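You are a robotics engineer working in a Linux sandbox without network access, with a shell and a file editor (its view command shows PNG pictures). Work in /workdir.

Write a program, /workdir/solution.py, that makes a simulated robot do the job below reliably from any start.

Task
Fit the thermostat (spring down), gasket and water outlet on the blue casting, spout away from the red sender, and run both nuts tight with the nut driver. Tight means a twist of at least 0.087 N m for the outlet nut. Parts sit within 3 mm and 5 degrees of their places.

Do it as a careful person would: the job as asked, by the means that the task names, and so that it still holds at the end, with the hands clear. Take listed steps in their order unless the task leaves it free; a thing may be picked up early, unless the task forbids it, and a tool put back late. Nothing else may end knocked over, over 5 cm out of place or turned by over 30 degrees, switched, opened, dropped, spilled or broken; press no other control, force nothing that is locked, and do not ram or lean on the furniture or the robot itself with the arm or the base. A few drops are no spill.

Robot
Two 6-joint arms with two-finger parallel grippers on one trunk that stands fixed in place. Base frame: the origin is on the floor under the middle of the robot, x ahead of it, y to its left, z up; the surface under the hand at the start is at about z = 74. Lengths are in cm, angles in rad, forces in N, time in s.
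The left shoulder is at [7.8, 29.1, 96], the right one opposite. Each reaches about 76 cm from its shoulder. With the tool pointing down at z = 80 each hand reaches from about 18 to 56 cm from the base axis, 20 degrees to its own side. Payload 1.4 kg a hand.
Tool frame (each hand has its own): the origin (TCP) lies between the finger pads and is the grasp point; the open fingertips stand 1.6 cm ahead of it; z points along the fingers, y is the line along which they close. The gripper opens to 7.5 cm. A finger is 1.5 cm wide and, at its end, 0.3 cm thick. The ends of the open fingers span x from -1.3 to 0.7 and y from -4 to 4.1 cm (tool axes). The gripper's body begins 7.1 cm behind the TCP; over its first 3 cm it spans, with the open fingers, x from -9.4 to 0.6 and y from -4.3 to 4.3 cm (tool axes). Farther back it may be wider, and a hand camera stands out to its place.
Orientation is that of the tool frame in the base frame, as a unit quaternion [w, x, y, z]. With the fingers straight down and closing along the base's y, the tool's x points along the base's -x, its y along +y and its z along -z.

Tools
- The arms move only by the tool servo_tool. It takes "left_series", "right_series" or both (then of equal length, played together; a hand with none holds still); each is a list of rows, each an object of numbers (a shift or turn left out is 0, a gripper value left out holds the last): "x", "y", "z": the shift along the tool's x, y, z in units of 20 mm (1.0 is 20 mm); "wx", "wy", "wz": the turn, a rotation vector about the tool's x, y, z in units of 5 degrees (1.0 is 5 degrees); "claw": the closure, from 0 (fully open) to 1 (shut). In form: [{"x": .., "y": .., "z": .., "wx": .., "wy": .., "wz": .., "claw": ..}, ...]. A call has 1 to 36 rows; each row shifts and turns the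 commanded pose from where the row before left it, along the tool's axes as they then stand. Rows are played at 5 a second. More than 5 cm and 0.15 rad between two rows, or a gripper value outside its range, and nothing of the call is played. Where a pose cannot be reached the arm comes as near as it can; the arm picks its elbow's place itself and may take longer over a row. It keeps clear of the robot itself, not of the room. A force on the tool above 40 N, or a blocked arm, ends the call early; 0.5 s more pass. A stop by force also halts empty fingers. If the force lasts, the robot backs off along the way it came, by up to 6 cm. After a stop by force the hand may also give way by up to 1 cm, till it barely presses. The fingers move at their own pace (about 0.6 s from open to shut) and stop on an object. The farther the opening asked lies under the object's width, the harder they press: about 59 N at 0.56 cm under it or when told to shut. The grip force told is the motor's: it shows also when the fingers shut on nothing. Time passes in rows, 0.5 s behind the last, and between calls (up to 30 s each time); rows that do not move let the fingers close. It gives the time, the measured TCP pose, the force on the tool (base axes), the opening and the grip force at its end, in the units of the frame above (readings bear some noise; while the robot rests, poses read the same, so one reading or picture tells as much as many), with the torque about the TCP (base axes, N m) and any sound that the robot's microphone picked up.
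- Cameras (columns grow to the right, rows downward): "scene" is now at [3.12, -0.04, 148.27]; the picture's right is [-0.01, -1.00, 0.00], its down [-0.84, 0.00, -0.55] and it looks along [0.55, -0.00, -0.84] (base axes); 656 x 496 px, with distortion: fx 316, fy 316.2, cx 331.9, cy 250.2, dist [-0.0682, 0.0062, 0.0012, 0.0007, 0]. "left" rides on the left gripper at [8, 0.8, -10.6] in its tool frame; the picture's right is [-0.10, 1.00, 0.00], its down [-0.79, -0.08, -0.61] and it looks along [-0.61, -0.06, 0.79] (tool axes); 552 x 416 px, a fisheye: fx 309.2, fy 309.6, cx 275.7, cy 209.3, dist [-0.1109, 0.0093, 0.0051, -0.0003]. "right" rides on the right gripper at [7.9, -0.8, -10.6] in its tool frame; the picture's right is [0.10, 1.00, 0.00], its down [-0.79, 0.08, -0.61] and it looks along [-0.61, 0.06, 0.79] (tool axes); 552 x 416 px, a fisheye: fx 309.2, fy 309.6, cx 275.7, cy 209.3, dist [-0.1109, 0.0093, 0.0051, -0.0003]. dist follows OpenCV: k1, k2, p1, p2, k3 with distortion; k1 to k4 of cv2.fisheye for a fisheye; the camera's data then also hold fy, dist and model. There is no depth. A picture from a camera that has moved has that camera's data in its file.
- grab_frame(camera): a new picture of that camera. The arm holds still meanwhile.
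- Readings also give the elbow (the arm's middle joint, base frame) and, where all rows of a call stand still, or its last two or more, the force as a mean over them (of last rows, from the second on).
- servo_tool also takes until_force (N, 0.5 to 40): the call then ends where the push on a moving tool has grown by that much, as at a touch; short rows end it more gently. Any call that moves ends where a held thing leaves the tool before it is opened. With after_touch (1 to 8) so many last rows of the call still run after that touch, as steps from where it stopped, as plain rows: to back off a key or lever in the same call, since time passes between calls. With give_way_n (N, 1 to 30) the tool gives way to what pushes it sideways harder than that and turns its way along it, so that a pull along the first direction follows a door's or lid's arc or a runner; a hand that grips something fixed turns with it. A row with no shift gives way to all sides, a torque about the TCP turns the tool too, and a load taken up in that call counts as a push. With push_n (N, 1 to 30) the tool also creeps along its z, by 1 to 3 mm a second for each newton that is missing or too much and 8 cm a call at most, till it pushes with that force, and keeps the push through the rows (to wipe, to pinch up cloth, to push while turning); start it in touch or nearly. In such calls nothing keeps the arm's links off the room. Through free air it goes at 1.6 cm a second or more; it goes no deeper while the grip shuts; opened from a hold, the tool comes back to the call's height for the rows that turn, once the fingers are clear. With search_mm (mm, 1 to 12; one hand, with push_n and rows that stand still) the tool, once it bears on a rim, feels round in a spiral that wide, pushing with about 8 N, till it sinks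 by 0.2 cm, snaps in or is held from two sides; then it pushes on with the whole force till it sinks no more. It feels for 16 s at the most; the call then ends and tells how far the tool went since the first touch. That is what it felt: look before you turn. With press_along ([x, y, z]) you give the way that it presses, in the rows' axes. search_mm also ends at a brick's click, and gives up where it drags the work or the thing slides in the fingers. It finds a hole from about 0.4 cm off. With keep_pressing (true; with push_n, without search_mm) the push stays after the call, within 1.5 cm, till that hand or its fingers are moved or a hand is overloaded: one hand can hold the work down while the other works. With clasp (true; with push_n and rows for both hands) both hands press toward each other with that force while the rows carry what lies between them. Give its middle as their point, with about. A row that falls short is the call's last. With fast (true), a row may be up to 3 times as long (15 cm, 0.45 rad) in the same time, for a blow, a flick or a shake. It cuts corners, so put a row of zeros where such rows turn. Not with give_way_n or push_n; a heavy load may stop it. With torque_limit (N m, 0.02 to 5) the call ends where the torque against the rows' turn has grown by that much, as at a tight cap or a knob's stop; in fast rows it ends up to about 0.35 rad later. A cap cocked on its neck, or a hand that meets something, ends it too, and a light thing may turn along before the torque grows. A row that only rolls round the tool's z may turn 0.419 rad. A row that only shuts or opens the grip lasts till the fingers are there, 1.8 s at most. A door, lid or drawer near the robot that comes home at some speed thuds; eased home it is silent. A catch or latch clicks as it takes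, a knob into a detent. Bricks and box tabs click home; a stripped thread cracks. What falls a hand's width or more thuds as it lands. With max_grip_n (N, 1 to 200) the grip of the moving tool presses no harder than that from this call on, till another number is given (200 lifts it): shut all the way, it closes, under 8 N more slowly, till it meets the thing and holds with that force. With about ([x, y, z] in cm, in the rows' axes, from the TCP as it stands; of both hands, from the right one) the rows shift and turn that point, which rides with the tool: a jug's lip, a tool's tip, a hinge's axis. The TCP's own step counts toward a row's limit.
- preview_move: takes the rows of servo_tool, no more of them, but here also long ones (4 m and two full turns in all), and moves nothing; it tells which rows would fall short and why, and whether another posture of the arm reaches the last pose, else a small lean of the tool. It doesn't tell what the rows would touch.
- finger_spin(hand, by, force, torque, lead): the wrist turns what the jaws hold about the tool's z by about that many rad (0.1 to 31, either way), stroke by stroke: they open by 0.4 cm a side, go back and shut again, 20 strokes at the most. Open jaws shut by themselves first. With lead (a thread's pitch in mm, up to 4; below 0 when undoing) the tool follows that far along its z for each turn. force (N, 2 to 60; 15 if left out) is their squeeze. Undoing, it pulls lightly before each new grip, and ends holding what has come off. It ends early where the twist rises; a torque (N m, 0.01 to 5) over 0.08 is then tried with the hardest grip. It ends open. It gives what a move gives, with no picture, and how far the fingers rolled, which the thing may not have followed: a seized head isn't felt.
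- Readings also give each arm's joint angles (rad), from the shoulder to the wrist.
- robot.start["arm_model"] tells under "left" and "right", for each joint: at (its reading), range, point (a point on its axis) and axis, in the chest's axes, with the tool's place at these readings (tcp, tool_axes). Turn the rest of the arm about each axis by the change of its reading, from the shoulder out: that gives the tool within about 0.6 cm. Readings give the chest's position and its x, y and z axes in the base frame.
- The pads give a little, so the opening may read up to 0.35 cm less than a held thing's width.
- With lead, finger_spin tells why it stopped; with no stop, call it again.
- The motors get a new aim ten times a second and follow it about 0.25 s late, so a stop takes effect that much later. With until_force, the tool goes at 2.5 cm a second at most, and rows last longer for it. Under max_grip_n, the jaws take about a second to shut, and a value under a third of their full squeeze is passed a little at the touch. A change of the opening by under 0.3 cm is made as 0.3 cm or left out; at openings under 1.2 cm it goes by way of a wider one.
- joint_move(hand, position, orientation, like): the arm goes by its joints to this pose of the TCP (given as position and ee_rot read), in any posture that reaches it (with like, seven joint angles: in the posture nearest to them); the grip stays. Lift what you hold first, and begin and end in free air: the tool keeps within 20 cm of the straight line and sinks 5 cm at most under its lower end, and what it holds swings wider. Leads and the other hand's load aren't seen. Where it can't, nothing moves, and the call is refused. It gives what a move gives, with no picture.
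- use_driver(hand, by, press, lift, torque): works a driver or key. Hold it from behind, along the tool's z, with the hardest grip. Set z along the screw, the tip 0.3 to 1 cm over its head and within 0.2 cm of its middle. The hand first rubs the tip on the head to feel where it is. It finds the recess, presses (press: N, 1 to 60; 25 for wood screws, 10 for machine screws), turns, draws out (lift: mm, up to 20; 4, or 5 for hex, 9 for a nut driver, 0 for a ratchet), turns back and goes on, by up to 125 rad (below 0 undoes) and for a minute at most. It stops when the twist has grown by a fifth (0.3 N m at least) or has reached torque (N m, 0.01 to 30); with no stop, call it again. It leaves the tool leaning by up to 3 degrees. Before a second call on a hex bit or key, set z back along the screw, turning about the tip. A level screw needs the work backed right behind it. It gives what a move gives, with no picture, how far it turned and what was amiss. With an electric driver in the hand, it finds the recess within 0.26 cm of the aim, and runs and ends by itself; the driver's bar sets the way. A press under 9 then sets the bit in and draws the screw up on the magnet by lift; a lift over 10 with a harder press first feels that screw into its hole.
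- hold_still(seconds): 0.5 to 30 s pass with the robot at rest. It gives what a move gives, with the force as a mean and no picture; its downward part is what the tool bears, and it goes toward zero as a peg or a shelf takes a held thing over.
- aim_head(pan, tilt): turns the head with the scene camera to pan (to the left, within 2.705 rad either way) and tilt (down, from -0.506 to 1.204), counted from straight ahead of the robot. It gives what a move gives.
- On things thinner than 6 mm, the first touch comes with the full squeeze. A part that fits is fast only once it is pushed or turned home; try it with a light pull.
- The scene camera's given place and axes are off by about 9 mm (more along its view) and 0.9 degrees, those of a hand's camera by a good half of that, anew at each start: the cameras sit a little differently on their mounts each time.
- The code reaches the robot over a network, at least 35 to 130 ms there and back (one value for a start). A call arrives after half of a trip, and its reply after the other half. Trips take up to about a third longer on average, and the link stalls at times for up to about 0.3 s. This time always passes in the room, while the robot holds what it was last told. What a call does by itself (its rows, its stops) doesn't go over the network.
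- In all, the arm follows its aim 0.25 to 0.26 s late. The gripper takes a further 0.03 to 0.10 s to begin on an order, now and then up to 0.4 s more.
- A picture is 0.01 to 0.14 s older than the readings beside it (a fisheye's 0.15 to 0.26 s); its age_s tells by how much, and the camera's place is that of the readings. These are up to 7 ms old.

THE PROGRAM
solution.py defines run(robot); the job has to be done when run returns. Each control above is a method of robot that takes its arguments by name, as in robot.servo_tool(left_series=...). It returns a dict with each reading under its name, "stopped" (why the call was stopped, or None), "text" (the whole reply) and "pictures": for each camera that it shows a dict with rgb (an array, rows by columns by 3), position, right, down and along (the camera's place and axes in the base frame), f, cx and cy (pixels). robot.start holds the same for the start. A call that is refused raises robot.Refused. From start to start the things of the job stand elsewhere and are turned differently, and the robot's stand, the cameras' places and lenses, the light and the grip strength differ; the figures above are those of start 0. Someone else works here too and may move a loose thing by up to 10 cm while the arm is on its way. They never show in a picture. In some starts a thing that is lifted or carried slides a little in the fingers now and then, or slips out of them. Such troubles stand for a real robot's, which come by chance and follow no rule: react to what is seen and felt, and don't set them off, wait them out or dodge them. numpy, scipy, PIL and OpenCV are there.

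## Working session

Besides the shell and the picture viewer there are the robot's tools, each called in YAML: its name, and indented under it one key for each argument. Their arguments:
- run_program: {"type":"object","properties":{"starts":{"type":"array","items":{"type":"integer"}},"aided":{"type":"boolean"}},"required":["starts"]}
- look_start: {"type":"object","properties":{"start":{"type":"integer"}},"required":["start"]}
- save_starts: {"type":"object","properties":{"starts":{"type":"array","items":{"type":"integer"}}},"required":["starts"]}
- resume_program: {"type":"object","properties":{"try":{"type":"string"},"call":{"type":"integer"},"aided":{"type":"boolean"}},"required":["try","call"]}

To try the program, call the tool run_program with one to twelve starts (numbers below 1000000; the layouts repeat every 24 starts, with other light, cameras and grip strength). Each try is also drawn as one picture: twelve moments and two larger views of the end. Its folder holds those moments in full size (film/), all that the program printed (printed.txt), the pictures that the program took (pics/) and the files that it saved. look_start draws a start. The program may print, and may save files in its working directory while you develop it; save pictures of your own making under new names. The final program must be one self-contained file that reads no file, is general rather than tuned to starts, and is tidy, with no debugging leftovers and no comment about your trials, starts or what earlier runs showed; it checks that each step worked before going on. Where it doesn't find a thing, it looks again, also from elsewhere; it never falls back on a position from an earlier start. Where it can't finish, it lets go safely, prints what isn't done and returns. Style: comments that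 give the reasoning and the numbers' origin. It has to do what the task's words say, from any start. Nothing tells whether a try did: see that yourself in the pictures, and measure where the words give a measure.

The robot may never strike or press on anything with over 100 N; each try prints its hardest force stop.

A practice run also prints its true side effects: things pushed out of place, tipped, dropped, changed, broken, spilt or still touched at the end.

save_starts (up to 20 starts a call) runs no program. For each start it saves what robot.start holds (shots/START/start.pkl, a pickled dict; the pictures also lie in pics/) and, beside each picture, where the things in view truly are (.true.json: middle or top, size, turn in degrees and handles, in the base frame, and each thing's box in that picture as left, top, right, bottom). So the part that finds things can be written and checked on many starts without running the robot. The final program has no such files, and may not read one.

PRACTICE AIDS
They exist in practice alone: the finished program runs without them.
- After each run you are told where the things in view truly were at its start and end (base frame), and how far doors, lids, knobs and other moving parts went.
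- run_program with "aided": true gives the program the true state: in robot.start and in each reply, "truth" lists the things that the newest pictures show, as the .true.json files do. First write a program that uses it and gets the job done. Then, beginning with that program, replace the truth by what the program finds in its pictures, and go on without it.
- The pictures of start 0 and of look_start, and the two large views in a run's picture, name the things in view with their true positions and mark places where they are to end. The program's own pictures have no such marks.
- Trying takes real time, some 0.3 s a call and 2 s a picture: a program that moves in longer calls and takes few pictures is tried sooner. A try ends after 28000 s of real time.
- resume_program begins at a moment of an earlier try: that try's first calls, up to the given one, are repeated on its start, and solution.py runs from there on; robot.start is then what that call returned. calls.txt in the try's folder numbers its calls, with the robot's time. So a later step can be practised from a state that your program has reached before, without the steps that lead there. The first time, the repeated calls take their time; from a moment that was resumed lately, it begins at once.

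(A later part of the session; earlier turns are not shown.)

```bash
cd /workdir && cat src/80_job.py src/90_run.py
```

```text
# ---------------------------------------------------------------- the job

SOCKET_DEPTH = 0.82
MOUTH_DOWN = NUT_TIGHT + NUT_HIGH / 2 - SOCKET_DEPTH      # the height of its mouth on a tight nut
PITCH = 0.1
STROKE = 60 * DEG                                 # from one pair of the handle's flats to the next
TWIST = 12 * DEG                                  # how far the socket feels for a nut's flats, either way
# A seated nut resists by 0.009 N m more with each degree. The reading wanders by 0.05 N m, so a rise of 0.25 is
# safely over the 0.087 asked for, and with half a stroke more still far from the 1.5 that the thread bears.
TIGHT = 0.25


class Job(Handling):

    def check(self, hand, thing):
        """Look whether a thing that has been let go is in its place, if need be from elsewhere too."""
        goal = frame(thing.goal[:3, 3]) @ turn(Z, yaw_of(thing.pose))
        for look in (lambda: self.look(hand), lambda: self.look_from_afar(goal[:3, 3])):
            thing.pose = goal
            view = look()
            if view:
                fit = locate(thing.shape, goal, [view], spread(goal, 0.1, 0.15, 0.04, 0.04), self.all_but(thing))
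                thing.pose = fit.pose if fit.merit > 0.5 else None
                if thing.in_place():
                    return self.settled(thing)
        thing.pose, thing.last = None, goal
        raise Failed(f'the {thing.name} is not in its place')

    def settled(self, thing):
        """Whether a thing is in its place, where it may also have fallen; it then counts as fitted."""
        if self.holder(thing):
            return False
        if thing.pose is None:
            self.find(thing)
        if thing.in_place():
            thing.pose, thing.fitted = frame(thing.goal[:3, 3]) @ turn(Z, yaw_of(thing.pose) * (thing.slack[3] > 90)), True
        return thing.fitted

    def lower(self, hand, goal, height, radius, force, down):
        """Work the thing held into its place, till it is seen to be less than `down` above it."""
        for wider in (1, 1.4, 1.8):
            self.bring(hand, goal, height)
            self.rub(hand, goal, wider * radius, force)
            pose = self.see_held(hand)
            if pose[2, 3] < goal[2, 3] + down and np.hypot(*(pose - goal)[:2, 3]) < 0.3:
                return
        raise Failed(f'the {hand.held.name} does not go into its place')

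    def fit_thermostat(self):
        if not self.settled(self.thermostat):
            hand, goal = self.take(self.thermostat, spun(self.thermostat.goal, 15)[:, None])
            self.bring(hand, goal, 3.2)             # the spring's end just above the face
            self.lower(hand, goal, 0.8, 0.4, 7.5, 0.11)
            self.let_go(hand, 1.0)
            self.check(hand, self.thermostat)

    def fit_gasket(self):
        if not self.settled(self.gasket):
            # The fingertips stand out below the gasket, so it is let go on the studs, half a centimetre up.
            hand, goal = self.take(self.gasket, spun(shift(0, 0, 0.55), 180)[:, None])
            # Pushed hard onto the studs' ends it would tip out of the fingers, so it first feels for them.
            self.lower(hand, shift(0, 0, STUD_TOP - 0.15) @ frame(rot=goal[:3, :3]), 0.6, 0.2, 2, 0.08)
            self.rub(hand, goal, 0.08, 0.5)
            self.let_go(hand, 0.8)
            self.check(hand, self.gasket)

    def fit_outlet(self):
        if not self.settled(self.outlet):
            hand, goal = self.take(self.outlet, self.outlet.goal[None, None])
            self.lower(hand, goal, 1.8, 0.25, 5, 0.45)
            self.let_go(hand, 1.0)
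            self.check(hand, self.outlet)

    def start_nut(self, nut):
        """Set a nut on its stud and give it its first part of a turn with the fingers."""
        twist = turn(Z, -30 * DEG)
        goals = spun(nut.goal, 10)
        hand, goal = self.take(nut, np.stack([goals, goals @ twist], 1))
        for radius in (0.25, 0.35, 0.45, 0.35):
            self.bring(hand, goal, 0.5)
            self.rub(hand, goal, radius, 6)
            # Once the thread has it, it stays down under a light pull.
            hand.guide((goal @ twist, -5 * Z, 8), (goal @ twist, 8 * Z, 5))
            pose = self.see_held(hand)
            if np.hypot(*(pose - goal)[:2, 3]) < 0.2 and abs(pose[2, 3] - NUT_STARTED) < 0.18:
                break
        else:
            raise Failed('a nut does not catch on its stud')
        hand.guide((pose, 0 * Z, 3))
        self.let_go(hand, 0.9, 2.5)
        self.check(hand, nut)

    # -- the nut driver

    def arcs(self, nut):
        """For each heading of the driver on a nut, the poses that it passes in turning in and in its strokes."""
        return np.array([[raised(start, z) @ turn(Z, -share * (STROKE + 2 * TWIST))
                          for z, share in ((0, 0), (0, 0.5), (0, 1), (-1, 0), (-1, 1))]
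                         for start in spun(raised(nut.goal, NUT_HIGH / 2), 10)])

    def take_driver(self, nut):
        """Have the driver in a hand, with a lean that will do for both nuts; returns the hand and where strokes begin."""
        driver, arcs = self.driver, self.arcs(nut)
        hand = self.holder(driver)
        if not hand and driver.pose is None:
            self.find(driver)
        if self.best_place(hand, arcs) is None if hand else tilt_of(driver.pose) > 0.5:
            self.return_driver()
        obstacles, upright = self.all_but(driver) + self.room, driver.penalty < FALLEN
        tools, extra = self.arcs(self.nuts[1])[:, :, None] @ driver.grasps[upright], np.full((2, len(upright)), np.inf)
        extra[:, upright] = [self.costs(hand, tools, driver.open, obstacles).max(1).min(0) for hand in self.hands]
        return self.take(driver, arcs, extra)

    def hook_in(self, hand, top, tilt, start, end, twist=0.0):
        """Get the socket's mouth from the top of a nut or a hole down over or into it; says whether it went.

        The driver leans by `tilt` degrees (back if positive), is set down `start` cm ahead of the middle and slid to `end`,
        so that its low rim drops over the edge even when some millimetres off. Weaving from side to side lets that rim
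        centre it. Then it twists to and fro, since a socket only takes a nut with their flats in line within 8 degrees."""
        ahead = unit((top @ inv(hand.grip))[:3, 2] * [1, 1, 0])
        aside = np.cross(Z, ahead)

        def pose(along, side, up, tilt, spin=0.0):
            lean = turn(Z, spin) @ turn(aside, -tilt * DEG)
            return frame(along * ahead + side * aside + up * Z) @ about(top[:3, 3], lean) @ top

        def wave(k, rows):
            return np.sin(2 * np.pi * k / rows)

        first = pose(start, 0, 0, tilt)
        slide = [pose(start + (end - start) * k / 28, min(0.35, 0.5 - k / 80) * wave(k, 8), 0, tilt) for k in range(1, 29)]
        sink = [pose(end * (1 - k / 32), 0.12 * wave(k, 6), -k / 80, tilt * (1 - k / 60), twist * wave(k, 24)) for k in range(1, 25)]
        tools = np.array([first] + sink[5::12]) @ inv(hand.grip)
        if np.isinf(self.costs(hand, tools, hand.opening, self.all_but(self.driver) + self.room).max()):
            return False
        self.bring(hand, first, 0.8)
        hand.guide((first, 0 * Z, 4), (first, -3 * Z, 3), *[(p, -3 * Z, 1) for p in slide], *[(p, -2 * Z, 1) for p in sink],
                   (raised(top, -0.7), -2 * Z, 8), (raised(top, -1.0), -Z, 3))
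        # Standing on the rim it bears 5 to 10 N by now; otherwise only friction holds it up.
        if hand.force[2] < 4.5:
            hand.guide((raised(top, -1.3), -Z, 3))
        reached = self.see_held(hand, 0.05)
        if reached[2, 3] < top[2, 3] - 0.5 and np.hypot(*(reached - top)[:2, 3]) < 0.55:
            return True
        self.lift(hand, 2.5)
        return False

    def see_nut(self, hand, nut, start):
        """With the driver in the hand, see how far down its stud a nut is and how it is turned."""
        # The farther the hand leans, the nearer the socket is to the picture's edge, and the nut is below the socket.
        loads, cost = [], []
        for heading in degrees(-80, 41, 20):
            ahead = unit((turn(Z, heading) @ start @ inv(hand.grip))[:3, 2] * [1, 1, 0])
            aside = np.cross(Z, ahead)
            for back, side, pitch in box((0, 2, 4), (0, -1.5, 1.5), degrees(0, 25, 12)):
                lean = about(start[:3, 3], turn(aside, pitch) @ turn(Z, heading))
                loads.append(frame(2 * Z - back * ahead + side * aside) @ lean @ start)
                cost.append(0.1 * back + 0.1 * abs(side) + pitch)
        loads, others = np.array(loads), self.all_but(nut, self.driver)
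        cost += self.costs(hand, loads @ inv(hand.grip), hand.opening, others + self.room, 0)
        cost[self.clearances(loads, self.driver.balls, others) < 0.7] = np.inf
        around = apply(nut.goal, np.vstack([ring(0.8, -0.8, 8), ring(0.6, 0.4, 8)]))
        for i in np.flatnonzero(np.isfinite(cost)):
            hand.lens.pose = loads[i] @ inv(hand.grip) @ hand.estimate.mount()
            shown = hand.lens.shows(around, others + DRIVER.placed(loads[i])) & hand.lens.inside(hand.lens.pixels(around), 25)
            cost[i] += 10 * (1 - shown.mean()) + 2 * (gap(loads[i], hand.load)[0] < 1)      # a second look is from elsewhere
        self.go(hand, loads[cost.argmin()] @ inv(hand.grip))
        view, others = self.look(hand), self.all_but(nut)
        fits = [fit_edges(NUT, shift(*nut.goal[:2, 3], z) @ turn(Z, a), [view], [0.04, 0.04, 0.08, 0.005, 0.005, 0.15], others, widest=3)
                for a in degrees(0, 60, 15) for z in np.linspace(NUT_TIGHT, NUT_STARTED, 4)]
        best = max(fits, key=lambda fit: fit.merit)
        if best.merit < 0.5:
            raise Failed('a nut can\'t be made out on its stud')
        nut.pose = shift(*nut.goal[:2, 3], best.pose[2, 3]) @ turn(Z, yaw_of(best.pose))

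    def engage(self, hand, nut, start):
        """Set the socket on a nut; returns the driver's pose at the end of a stroke."""
        # Past the driver the nut's turn is hard to see, and the camera is unsure of its distance from the mouth,
        # so later tries aim to either side.
        for aim, spin, tilt in ((0, 0, 20), (0, 0, 15), (-0.15, 20, 20), (0.15, -20, 15), (0, 0, 10)):
            if nut.turned:
                self.see_nut(hand, nut, start)
            nut.turned = True
            behind = TWIST + (yaw_of(start) - yaw_of(nut.pose) + spin * DEG - TWIST) % STROKE
            top = frame(nut.pose[:3, 3] + NUT_HIGH / 2 * Z) @ turn(Z, yaw_of(start) - behind)
            if self.hook_in(hand, top, tilt, aim - 0.3, aim + 0.4, TWIST):
                return raised(top, -SOCKET_DEPTH) @ turn(Z, min(behind - STROKE - TWIST, -TWIST))
        raise Failed('the socket does not go over the nut')

    def arc(self, hand, pose, start, end):
        """What to send to turn the driver from one angle to another."""
        rows = eased(2 + int(abs(end - start) / 0.1))
        return hand.commands([pose @ turn(Z, start + s * (end - start)) @ inv(hand.grip) for s in rows])

    def drive(self, hand, end):
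        """Turn a nut down stroke by stroke till it is tight. The driver stands on the nut while the jaws go back."""
        driver, torques = self.driver, []

        def tight(sent, openings=None):
            hand.play(sent, openings, max_grip_n=200)
            if abs(hand.opening - driver.width) > 0.45:
                raise Failed('the nut driver is not between the fingers')
            torques.append(hand.torque[2])
            # The reading has the wrist's friction in it, 0.05 to 0.15 N m.
            return torques[-1] > TIGHT + np.median([0.15] * 3 + torques[:-1])

        hand.held, driver.pose = None, end
        if tight(self.arc(hand, end, wrap(yaw_of(hand.load) - yaw_of(end)), 0)):
            return
        # Whatever the handle has turned between the pads, the strokes take it as first planned.
        hand.grip = inv(min(driver.grasps[driver.penalty < FALLEN], key=lambda g: np.dot(gap(g, hand.grasp), [0.02, 1])))
        for n in range(round((NUT_STARTED - NUT_TIGHT) / PITCH * 6) + 12):
            if n % 3 == 0:
                hand.anchor()
            back = [hand.sent] * 3 + self.arc(hand, end, 0, STROKE)
            ahead = back[-1:] * 5 + self.arc(hand, end, STROKE, STROKE / 2)
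            if (tight(back + ahead, [driver.open] * (len(back) + 1) + [0] * (len(ahead) - 1))
                    or tight(self.arc(hand, end, STROKE / 2, 0))):
                return
            driver.pose = end = frame([*end[:2, 3], max(MOUTH_DOWN, end[2, 3] - PITCH / 6)], end[:3, :3])
        raise Failed('a nut does not come tight')

    def tighten(self, nut):
        hand, start = self.take_driver(nut)
        if not nut.tight:
            self.drive(hand, self.engage(hand, nut, start))
            nut.tight = True
            hand.anchor()
            self.look(hand)
            # The driver stands on the nut, which tells how it sits in the hand after all those strokes.
            nut.pose = shift(*nut.pose[:2, 3], NUT_TIGHT) @ turn(Z, yaw_of(hand.load))
            hand.held, hand.grip = self.driver, inv(hand.pose) @ raised(nut.pose, MOUTH_DOWN - NUT_TIGHT)
            self.lift(hand, 3.0)
            self.see_held(hand, 0.1)
        self.see_nut(hand, nut, start)
        if nut.pose[2, 3] > NUT_TIGHT + 0.25:
            nut.tight = False
            raise Failed('a nut is not down on the flange')

    def return_driver(self):
        if self.settled(self.driver):
            return
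        tops = spun(frame(HOLDER), 10)
        hand, top = self.take(self.driver, np.stack([tops, raised(tops, -3)], 1))
        ways = (15, 0.1, -0.15), (-12, -0.45, 0.3), (10, 0.3, 0), (-15, -0.6, 0.5), (10, -0.1, -0.35)
        if not any(self.hook_in(hand, top, *way) for way in ways):
            raise Failed('the nut driver does not go into its holder')
        hand.guide((raised(top, -3), -2 * Z, 10))
        self.see_held(hand, 0.05)
        self.let_go(hand, 2.0, 5.0)
        self.check(hand, self.driver)

    # -- all of it

    def recover(self):
        """After a failed step: get the hands up, and find out where the board is and what they still hold."""
        for hand in self.hands:
            hand.anchor()
            if hand.estimate.foot is None:
                continue
            self.lost(hand)
            if hand.held and hand.load[2, 3] < 3:
                try:
                    self.lift(hand, 3)
                except Failed:
                    if not self.lost(hand):
                        self.let_go(hand, 2.0, 5.0)
            if not hand.held and hand.pose[2, 3] < 10:
                if hand.opening < 4:
                    hand.jaws(hand.opening + 1.5)
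                hand.rise(4)
        if self.blind:
            self.find_board()

    def attempt(self, step, *args):
        for tries_left in range(6, -1, -1):
            try:
                if tries_left < 6:
                    self.recover()
                return step(*args)
            except Failed as trouble:
                if not tries_left:
                    raise
                print(f'Trying again, since {trouble}.')

    def look_around(self):
        self.find_board()
        self.survey()

    def steps(self):
        return [('finding the things', self.look_around), ('fitting the thermostat', self.fit_thermostat),
                ('fitting the gasket', self.fit_gasket), ('fitting the outlet', self.fit_outlet),
                ('starting the left nut', lambda: self.start_nut(self.nuts[0])),
                ('starting the right nut', lambda: self.start_nut(self.nuts[1])),
                ('tightening the left nut', lambda: self.tighten(self.nuts[0])),
                ('tightening the right nut', lambda: self.tighten(self.nuts[1])),
                ('putting the nut driver back', self.return_driver)]

    def withdraw(self):
        """Put down whatever is still held, and take both hands away."""
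        if self.holder(self.driver):
            self.return_driver()
        for hand in self.hands:
            if hand.held:
                self.put_aside(hand)
        for hand in self.hands:
            self.park(hand)


def run(robot):
    job = Job(robot)
    steps = job.steps()
    try:
        while steps:
            job.attempt(steps[0][1])
            steps.pop(0)
        print('The thermostat, gasket and outlet are fitted, both nuts are tight, and the nut driver is in its holder.')
    except Failed as trouble:
        print(f'Stopping, since {trouble}. Not done: {", ".join(name for name, _ in steps)}.')
    if all(hand.estimate.foot is not None for hand in job.hands):
        try:
            job.attempt(job.withdraw)
        except Failed as trouble:
            print(f'The hands are not both clear, since {trouble}.')
```

```bash
cd /workdir && ls src && cat src/0*.py 2>/dev/null; cat src/30_models.py src/40_estimate.py src/50_hand.py
```

```text
10_geometry.py
20_vision.py
30_models.py
40_estimate.py
50_hand.py
55_things.py
60_bench.py
70_handling.py
80_job.py
90_run.py


# ---------------------------------------------------------------- the things of the job
# All sizes are in cm and were measured by fitting these outlines to close pictures. The board's frame has
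# its origin in the middle of the casting's face, x away from the red sender and y along the two studs.

TABLE, BOARD_TOP = -7.0, -5.5
FACE = 74 - TABLE          # the face's height in the base frame: the table is at about 74
STUD_Y, STUD_TOP = 4.6, 1.55
GASKET_THICK, FLANGE_THICK, NUT_HIGH = 0.15, 0.7, 0.88
HOLDER = np.array([-3.5, -29.0, -2.5])
SEAT = -0.2
NUT_STARTED = STUD_TOP + NUT_HIGH / 2 - 0.11      # a nut sinks 0.11 cm onto the stud's chamfer before the thread takes it
NUT_TIGHT = GASKET_THICK + FLANGE_THICK + NUT_HIGH / 2


def lozenge(z):
    return np.vstack([ring(3.7, z, 48), ring(1.2, z) + STUD_Y * Y, ring(1.2, z) - STUD_Y * Y])


def lozenge_line(z):
    points = lozenge(z)
    return points[ConvexHull(points[:, :2]).vertices]


def pillow(x, y, low, high, r):
    """A box with rounded edges."""
    ball = lathe([(r * np.cos(a), r * np.sin(a)) for a in np.radians([-90, -50, -15, 15, 50, 90])], 8, np.pi / 8)
    return (box((r - x, x - r), (r - y, y - r), (low + r, high - r))[:, None] + ball).reshape(-1, 3)


def make_board():
    s = Shape(0.3).solid(box((-10, 20), (-34, 34), (TABLE, BOARD_TOP)), WOOD, True, 0.8)
    s.line(box((-9.55, -7.9), (-8.5, 8.5), [BOARD_TOP])[[0, 2, 3, 1]], Z, DARK)             # the label
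    for side in (-1, 1):                                                                  # cleats, rails, pegs
        s.solid(box((side * 4.6, side * 5.75), (-5.6, 5.6), (BOARD_TOP, -4.9)), BROWN, True)
        s.solid(box((-2.7, 2.7), (side * 8.1, side * 9.27), (BOARD_TOP, -4.9)), BROWN, True)
        s.solid(box((2.5, 10.5), (22 + side * 2.15, 22 + side * 2.65), (BOARD_TOP, -4.7)), BROWN, True)
        s.solid(lathe([(0.3, BOARD_TOP), (0.3, -5.0)], 8) + [-4.7, -17.5 + 2.5 * side, 0])
    for middle, half, hole in ((np.array([-3.5, 19, -2.7]), 2.6, 1.9), (HOLDER, 2.0, 0.86)):  # two blocks with holes
        s.solid(box((-half, half), (-half, half), (BOARD_TOP - middle[2], 0)) + middle, BROWN, True)
        s.line(ring(hole) + middle, Z, ANY)
    return s


def make_casting(bare):
    s = Shape(0.2).solid(pillow(4.5, 8.0, BOARD_TOP, -4.35, 0.3), BLUE, step=0.3)
    s.solid(pillow(3.9, 6.87, BOARD_TOP, -3.0, 0.5), ANY, step=0.3)
    for profile, n, paint in (([(0.95, 3.5), (0.95, 4.6)], 6, BRASS), ([(0.7, 4.6), (0.7, 5.85)], 16, RED)):
        s.solid(apply(turn(Y, -np.pi / 2), lathe(profile, n, np.pi / 6)) - 2.0 * Z, paint)  # the sender
    s.solid(apply(turn(X, -np.pi / 2), lathe([(0.8, 5.6), (0.8, 9.9)], 16)) - 2.05 * Z, BRASS)
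    s.solid(np.vstack([lozenge(-3.2), lozenge(0)]), ANY, True)
    if bare:
        s.line(ring(2.8, 0, 48), Z, BLUE).line(ring(1.85, SEAT, 48), Z, ANY)
    for side in (-1, 1):
        s.solid(lathe([(0.29, 0), (0.28, 1.47), (0.2, STUD_TOP)], 12) + side * STUD_Y * Y, ANY, step=0.1)
    return s


def make_thermostat():
    """The origin is in the underside of the flange; the spring hangs below."""
    s = Shape(0.1).solid(lathe([(1.27, -2.2), (1.27, 0)]), ANY)
    s.solid(lathe([(0.5, -2.5), (1.8, 0)]))
    s.solid(lathe([(2.66, 0), (2.69, 0.14)], 48), BRASS)
    s.solid(lathe([(1.55, 0.14), (1.55, 1.06)], 32), ANY, True)
    return s.solid(lathe([(1.0, 1.06), (0.5, 1.8)], 8))


def make_gasket():
    s = Shape(0.12)
    for part in np.array_split(np.arange(48), 8):
        a = np.r_[part, part[-1] + 1] * np.pi / 24
        rays = np.c_[np.cos(a), np.sin(a), 0 * a]
        planes = ConvexHull(lozenge(0)[:, :2]).equations
        outer = 1 / (rays[:, :2] @ planes[:, :2].T / -planes[:, 2]).max(1)
        flat = np.vstack([rays * 2.55, rays * outer[:, None] * 0.97])
        s.solid(np.vstack([flat + 0.05 * Z, flat + 0.1 * Z]))
    s.line(lozenge_line(GASKET_THICK / 2), Z, GREEN).line(ring(2.36, GASKET_THICK / 2, 48), Z, GREEN, flip=True)
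    for side in (-1, 1):
        s.line(ring(0.33, GASKET_THICK / 2, 16) + side * STUD_Y * Y, Z, GREEN, flip=True)
    return s


def make_outlet():
    """The origin is in the underside of the flange; the spout points along x."""
    s = Shape(0.15).solid(np.vstack([lozenge(0), lozenge(FLANGE_THICK)]), GREY, True)
    for side in (-1, 1):
        s.line(ring(0.35, FLANGE_THICK, 16) + side * STUD_Y * Y, Z, ANY)
    s.solid(lathe([(2.61, FLANGE_THICK), (2.61, 2.45), (2.36, 3.2), (1.9, 3.6), (1.0, 3.95)], 32), ANY)
    spout = shift(0.8, 0, 3.55) @ turn(Y, 1.08)
    s.solid(apply(spout, lathe([(1.47, 0), (1.47, 5.5)])), GREY)
    return s.solid(apply(spout, lathe([(1.47, 4.75), (1.63, 5.08), (1.47, 5.54)])), GREY)


def make_nut():
    """The origin is in its middle; two flats face along y."""
    s = Shape(0.06).solid(lathe([(0.585, -NUT_HIGH / 2), (0.585, NUT_HIGH / 2)], 6), BRASS, True)
    return s.line(ring(0.32, NUT_HIGH / 2, 16), Z, ANY).line(ring(0.32, -NUT_HIGH / 2, 16), -Z, ANY)


def make_driver(paint):
    """The origin is in the mouth of the socket. The socket's flats and the handle's best grip face along y."""
    s = Shape(0.12).solid(lathe([(0.77, 0), (0.77, 0.77)]), ANY, True)      # up to its dark groove
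    s.solid(lathe([(0.77, 0.85), (0.77, 1.86)]), ANY, True).solid(lathe([(0.76, 1.86), (0.43, 2.25)]), ANY)
    s.solid(lathe([(0.43, 2.0), (0.43, 4.1)], 12), ANY)
    return s.solid(lathe([(0.87, 3.98), (1.64, 4.74), (1.64, 9.23), (1.22, 9.83)], 6, np.pi / 6), paint)


# A finger is a wedge with a flat front at x = 0.72: its thickness and its rear edge along the tool's z.
FINGER_Z = np.array([1.6, 0.6, -0.4, -1.4, -2.4, -3.4, -4.4, -5.4, -6.2])
FINGER_THICK = np.array([0.28, 0.4, 0.56, 0.75, 1.16, 1.57, 1.99, 2.4, 2.49])
FINGER_BACK = np.array([-0.75, -1.43, -2.23, -2.86, -3.5, -4.17, -4.88, -6.1, -8.0])


def make_fingers(opening):
    """Both fingers in the tool's frame. Only the edges that the hand's own camera sees well are noted."""
    s = Shape(0.1)
    for side in (-1, 1):
        outer = np.c_[np.full(9, 0.72), side * (opening / 2 + FINGER_THICK), FINGER_Z]
        inner = np.c_[np.full(9, 0.72), np.full(9, side * (opening / 2 + 0.08)), FINGER_Z]
        rear = np.c_[FINGER_BACK, inner[:, 1], FINGER_Z]
        for part in (slice(0, 4), slice(3, 9)):
            s.solid(np.vstack([outer[part], inner[part], rear[part], rear[part] + side * 0.2 * Y]))
        for line in (outer, rear[:7], np.array([inner[0], rear[0]]), np.array([outer[0], inner[0]])):
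            s.line(line, unit([0.6, 0, -0.8]), ANY, closed=False)
    return s


def make_palm():
    return Shape().solid(box((-9.4, 0.9), (-6.5, 6.5), (-10.0, -6.3)))


BOARD, CASTING, BARE_CASTING = make_board(), make_casting(False), make_casting(True)
THERMOSTAT, GASKET, OUTLET, NUT, DRIVER = make_thermostat(), make_gasket(), make_outlet(), make_nut(), make_driver(BRASS)
PALM = make_palm()
BARE_WOOD = box(np.arange(-7, 19), np.arange(-32, 33, 2), [BOARD_TOP + 0.05])


# ---------------------------------------------------------------- where a hand truly is

class Estimate:
    """A Kalman filter for the errors of one arm, in the board's frame.

    The motors' readings miss the true hand by degrees. The errors are: a fixed offset in each joint, a slack in each
    joint that changes as it moves, the camera's seat on the hand, and where the arm's foot stands."""

    OFFSET, SLACK, SEAT, FOOT = (slice(6 * i, 6 * i + 6) for i in range(4))
    PLAY = np.array([0.12, 0.15, 0.2, 0.3, 0.3, 0.3]) * DEG

    def __init__(self, arm, mount):
        self.arm, self.nominal_mount = arm, mount
        self.foot, self.x = None, np.zeros(24)
        # The spreads are those that the robot's description gives for its joints and cameras.
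        self.cov = np.diag(np.r_[np.array([1, 1.2, 1.5, 2.5, 2.5, 2.5]) * DEG, self.PLAY, [0.45] * 3, [0.5 * DEG] * 3, [0] * 6] ** 2)

    def place(self, board):
        """Begin anew from where the head's camera sees the board."""
        self.foot = inv(board) @ frame(self.arm.root)
        self.x[self.FOOT] = self.cov[self.FOOT] = self.cov[:, self.FOOT] = 0
        self.cov[self.FOOT, self.FOOT] = covariance([1.5, 1.5, 0.4, 0.15 * DEG, 0.15 * DEG, DEG])

    def base(self, x=None):
        x = self.x if x is None else x
        return self.foot @ screw(x[self.FOOT]) @ frame(-self.arm.root)

    def tool(self, q, x=None):
        x = self.x if x is None else x
        return self.base(x) @ self.arm.forward(q + x[self.OFFSET] + x[self.SLACK])

    def mount(self, x=None):
        return self.nominal_mount @ screw((self.x if x is None else x)[self.SEAT])

    def angles(self, poses):
        """The readings at which the tool truly has these poses."""
        return self.arm.inverse(inv(self.base()) @ poses) - self.x[self.OFFSET] - self.x[self.SLACK]

    def moved(self, change):
        """The slack is forgotten as the joints move."""
        keep = np.ones(24)
        keep[self.SLACK] = np.exp(-(abs(change) + 0.3 * abs(change).max()) / 0.3)
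        self.x *= keep
        self.cov *= np.outer(keep, keep)
        self.cov[self.SLACK, self.SLACK] += np.diag(self.PLAY ** 2 * (1 - keep[self.SLACK] ** 2))

    def rates(self, relative):
        back = inv(relative(self.x))
        return np.stack([unscrew(back @ relative(self.x + 1e-5 * d)) * 1e5 for d in np.eye(24)], 1)

    def learn(self, relative, measure, noise):
        """relative(x) is a shape's pose as the camera would see it; measure(prior) gives a Fit about that, or None."""
        rates, before = self.rates(relative), relative(self.x)
        prior = rates @ self.cov @ rates.T + covariance(noise)
        fit = measure(prior)
        if fit is not None:
            gain = self.cov @ rates.T @ np.linalg.inv(prior)
            found = before @ screw(fit.x)
            # The first corrections are large, so a second step takes up what the linear one leaves.
            self.x += gain @ fit.x
            self.x += gain @ unscrew(inv(relative(self.x)) @ found) * (np.linalg.norm(fit.x[:3]) > 0.5)
            self.cov -= gain @ (prior - fit.cov) @ gain.T
        return fit


# ---------------------------------------------------------------- a hand

WIDEST = 7.5
STIFFNESS = np.array([300, 290, 280, 16, 28, 15])      # N m per rad, from each joint's lag under a known load


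def hand_balls(opening):
    """Balls (x, y, z, radius; tool frame) that cover the hand; the radii include a margin, the least at the tips."""
    zs = np.array([1.6, 1.1, 0.6, 0.1, -0.4, -1.4, -2.4, -3.4, -4.4, -5.4, -6.4])
    thick, back = np.interp(-zs, -FINGER_Z, FINGER_THICK), np.interp(-zs, -FINGER_Z, FINGER_BACK)
    balls = [[0.72 + s * (b - 0.72), side * (opening / 2 + out * t * (1 - 0.6 * s)), z, 0.06 * (1.6 - z)]
             for z, t, b in zip(zs, thick, back) for side in (-1, 1) for s in (0, 0.5, 1) for out in (0, 1)]
    balls += [[x, y, -8.3, 2.2] for x in (-8, -4.4, -0.8) for y in (-3.5, 0, 3.5)]      # palm
    balls += [[-4.4, 0, z, 5.0] for z in (-13, -17, -21)]                               # wrist
    balls += [[x, 0, -12, 1.8] for x in (2, 4, 6)] + [[9, 0, -11.8, 3.3]]               # camera on its stalk
    return np.array(balls)


def pinch(point, heading, lean, depth):
    """The tool's pose with its fingertips `depth` below a point that lies midway across the pads."""
    x, z = np.r_[0.72, 0.72, FINGER_BACK[:6]], np.r_[-6, 1.6, FINGER_Z[:6]]
    ahead, up = z * np.sin(lean) - x * np.cos(lean), -x * np.sin(lean) - z * np.cos(lean)
    low = up.argmin()
    level = up[low] + depth
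    middle = (np.interp(level, up[low::-1], ahead[low::-1]) + np.interp(level, up[low:], ahead[low:])) / 2
    return frame(point) @ turn(Z, heading) @ shift(-middle, 0, -level) @ turn(Y, -lean) @ DOWN


def raised(t, height):
    return shift(0, 0, height) @ t


def eased(n):
    """Shares of a way for n rows that start and stop softly."""
    return (1 - np.cos(np.arange(1, n + 1) * np.pi / n)) / 2


class Hand:
    """One arm. Poses are those of the true tool in the board's frame, unless they are called read or sent."""

    def __init__(self, robot, side):
        self.robot, self.side = robot, side
        self.arm = Linkage(robot.start['arm_model'][side], robot.start['chest position'])
        self.estimate = self.q = self.held = self.grip = self.grasp = None
        self.take(robot.start)
        self.sent = self.read
        self.lens = View(robot.start['pictures'][side])
        self.mount = inv(self.read) @ self.lens.told
        self.estimate = Estimate(self.arm, self.mount)
        outward = np.sign(self.arm.root[1])
        self.rest = self.arm.inverse(tool_pose([25, 42 * outward, 98], 0.5 * outward, 0))
        self.finger_looks = 0
        self.casts = []

    @property
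    def pose(self):
        return self.estimate.tool(self.q)

    @property
    def load(self):
        """The pose of the thing held."""
        return self.pose @ self.grip

    def note(self, read):
        q = self.arm.inverse(read)
        if np.isfinite(q).all():
            if self.estimate:
                self.estimate.moved(q - self.q)
            self.read, self.q = read, q

    def take(self, reply):
        w, x, y, z = reply[self.side + '_ee_rot']
        self.note(frame(reply[self.side + '_position'], Rotation.from_quat([x, y, z, w]).as_matrix()))
        self.opening = reply[self.side + '_opening']
        self.force, self.torque = np.array(reply[self.side + '_ft_force']), np.array(reply[self.side + '_torque'])
        self.reply = reply

    # -- moving

    def play(self, sent, openings=None, **options):
        """Send poses as rows. If the robot stops them early, that is a failure."""
        rows = []
        for pose, opening in zip(sent, np.broadcast_to(np.array(openings), len(sent))):
            start = self.sent
            n = int(max(np.divide(gap(start, pose), [4.5, 0.14]))) + 1       # a row may take 5 cm and 0.15 rad
            for k in range(n):
                step = unscrew(inv(self.sent) @ blend(start, pose, (k + 1) / n))
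                rows.append(dict(zip(('x', 'y', 'z', 'wx', 'wy', 'wz'), np.r_[step[:3] / 2, step[3:] / (5 * DEG)].tolist())))
                if opening is not None:
                    rows[-1]['claw'] = float(np.clip(1 - opening / WIDEST, 0, 1))
                self.sent = self.sent @ screw(step)
        for i in range(0, len(rows), 36):
            try:
                self.take(self.robot.servo_tool(**{self.side + '_series': rows[i:i + 36]}, **options))
                stopped = self.reply['stopped']
            except self.robot.Refused as refusal:
                stopped = self.reply['stopped'] = str(refusal)
            if stopped:
                self.anchor()
                raise Failed(f'the {self.side} arm was stopped: {stopped}')

    def anchor(self):
        """Rows count from the robot's own aim. That is unknown after a stop, and creeps by 0.2 mm with each stroke of
        work in contact; a joint move on the spot sets it anew."""
        x, y, z, w = Rotation.from_matrix(self.read[:3, :3]).as_quat().tolist()
        try:
            reply = self.robot.joint_move(hand=self.side, position=self.read[:3, 3].tolist(), orientation=[w, x, y, z],
                                          like=list(self.reply[self.side + '_joint angles']))
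        except self.robot.Refused:
            if self.reply['stopped']:
                self.sent = self.read
            return
        self.sent = self.read
        self.take(reply)

    def commands(self, poses, force=0 * Z):
        """What to send for these poses. The thing held is borne, and exerts a force (N) through its origin."""
        angles = self.estimate.angles(np.array(poses))
        if self.arm.room(angles).min() < 0:
            raise Failed(f'a pose is out of the {self.side} arm\'s reach')
        if self.held:
            force = force + self.held.weight * Z
            # The joints are springs, the wrist's much softer than the others: just aiming below a surface would
            # shove sideways as hard as down. So each joint is led by its own share of the load.
            for q in angles:
                tips = np.array([(self.estimate.tool(q + d) @ self.grip)[:3, 3] for d in np.eye(7, 6) * 1e-5])
                q += (tips[:6] - tips[6]) * 1e3 @ force / STIFFNESS
        return [self.arm.forward(q) for q in angles]

    def swing(self, waypoints, opening=None):
        """Go through joint angles at up to 20 cm and 0.7 rad a second."""
        sent, here = [], self.arm.inverse(self.sent)
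        for there in waypoints:
            for n in range(2, 200):
                leg = [self.arm.forward(here + s * (there - here)) for s in np.r_[0, eased(n)]]
                if (np.array([gap(a, b) for a, b in zip(leg, leg[1:])]) < [4.0, 0.14]).all():
                    break
            sent, here = sent + leg[1:], there
        self.play(sent + sent[-1:], opening)

    def line(self, target, speed=6.0, opening=None):
        """Go straight to a pose at up to `speed` cm a second."""
        start, end = self.sent, self.commands([target])[0]
        distance, angle = gap(start, end)
        n = int(np.ceil(max(1, 8 * distance / speed, 12 * angle)))
        self.play([blend(start, end, s) for s in eased(n)] + [end], opening)

    def rise(self, height):
        """Go straight up, as far as the arm reaches."""
        for pose in (raised(self.pose, h) for h in np.arange(height, 0, -0.5)):
            if self.arm.room(self.estimate.angles(pose)) > 0.02:
                return self.line(pose, 4)

    def guide(self, *legs):
        """Lead the thing held through legs of (its pose, the force it is to exert there, rows to get there)."""
        sent = [self.sent]
        for pose, force, rows in legs:
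            start, end = sent[-1], self.commands([pose @ inv(self.grip)], force)[0]
            sent += [blend(start, end, (k + 1) / rows) for k in range(rows)]
        self.play(sent[1:] + sent[-1:])

    def settle(self, target, within=0.04, tries=4):
        """Friction leaves the arm 1 to 2 mm short of its aim: aim beyond by what is missing."""
        want = self.arm.forward(self.estimate.angles(target))
        for _ in range(tries):
            distance, angle = gap(self.read, want)
            if distance < within and angle < 10 * within * DEG + DEG or distance > 1.0:
                break
            self.play([self.sent @ screw(0.8 * unscrew(inv(self.read) @ want))] * 2)

    def jaws(self, opening, squeeze=200):
        self.play([self.sent] * 5, opening, max_grip_n=squeeze)

    # -- seeing

    def camera(self, x=None):
        return self.estimate.tool(self.q, x) @ self.estimate.mount(x)

    def see_fingers(self, view):
        """The fingers' outline tells how the camera sits on the hand, which is off by up to a centimetre."""
        fingers = make_fingers(self.opening)
        view.pose = self.estimate.mount()

        def measure(prior):
            start = None
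            if not self.finger_looks:
                light = cv2.GaussianBlur(np.log(view.rgb.mean(2) + 10), (0, 0), 1)
                slope = np.hypot(cv2.Sobel(light, -1, 1, 0), cv2.Sobel(light, -1, 0, 1)).clip(0, 0.8)
                shifts = np.stack(np.meshgrid(*[np.arange(-1.44, 1.45, 0.08)] * 3), -1).reshape(-1, 1, 3)
                score = sample(cv2.GaussianBlur(slope, (0, 0), 1), view.pixels(fingers.edges[::5, :3] + shifts)).mean(1)
                start = np.r_[shifts[score.argmax(), 0], 0, 0, 0]
            fit = fit_edges(fingers, np.eye(4), [view], prior, start=start, widest=2 if self.finger_looks else 4)
            return fit if fit.share > 0.6 else None

        if self.estimate.learn(lambda x: inv(self.estimate.mount(x)), measure, [0.03] * 3 + [0.003] * 3):
            self.finger_looks += 1

    def look(self, scenery, others):
        """Take a picture and correct the estimate by where the scenery shows in it."""
        view = View(self.robot.grab_frame(camera=self.side)['pictures'][self.side])
        self.note(view.told @ inv(self.mount))
        if not self.held and self.opening > 4 and self.finger_looks < 8:
            self.see_fingers(view)
        view.screen = (make_fingers(self.opening) + PALM).placed(inv(self.estimate.mount()))
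        view.pose = self.camera()
        cast = None if self.held else view.cast(BARE_WOOD[~(CASTING + others).hides(BARE_WOOD, view.eye)])
        self.casts += [] if cast is None else [cast]
        view.balance = np.median(self.casts or [np.ones(3)], axis=0).astype(np.float32)

        def measure(prior):
            # What is near the fingers counts most: errors of the lens then shift both alike.
            tip = self.pose[:3, 3]
            fit = locate(scenery, np.eye(4), [view], prior, others,
                         lambda e: 1 / (0.6 + (np.linalg.norm(e[:, :3] - tip, axis=1) / 20) ** 2))
            view.strange = fit.share < 0.5 and fit.count > 150
            return fit if fit.share > 0.5 and fit.count > 80 or fit.share > 0.7 and fit.count > 35 else None

        view.fit = self.estimate.learn(lambda x: inv(self.camera(x)), measure, [0.01] * 3 + [0.0005] * 3)
        view.pose = self.camera()
        return view
```

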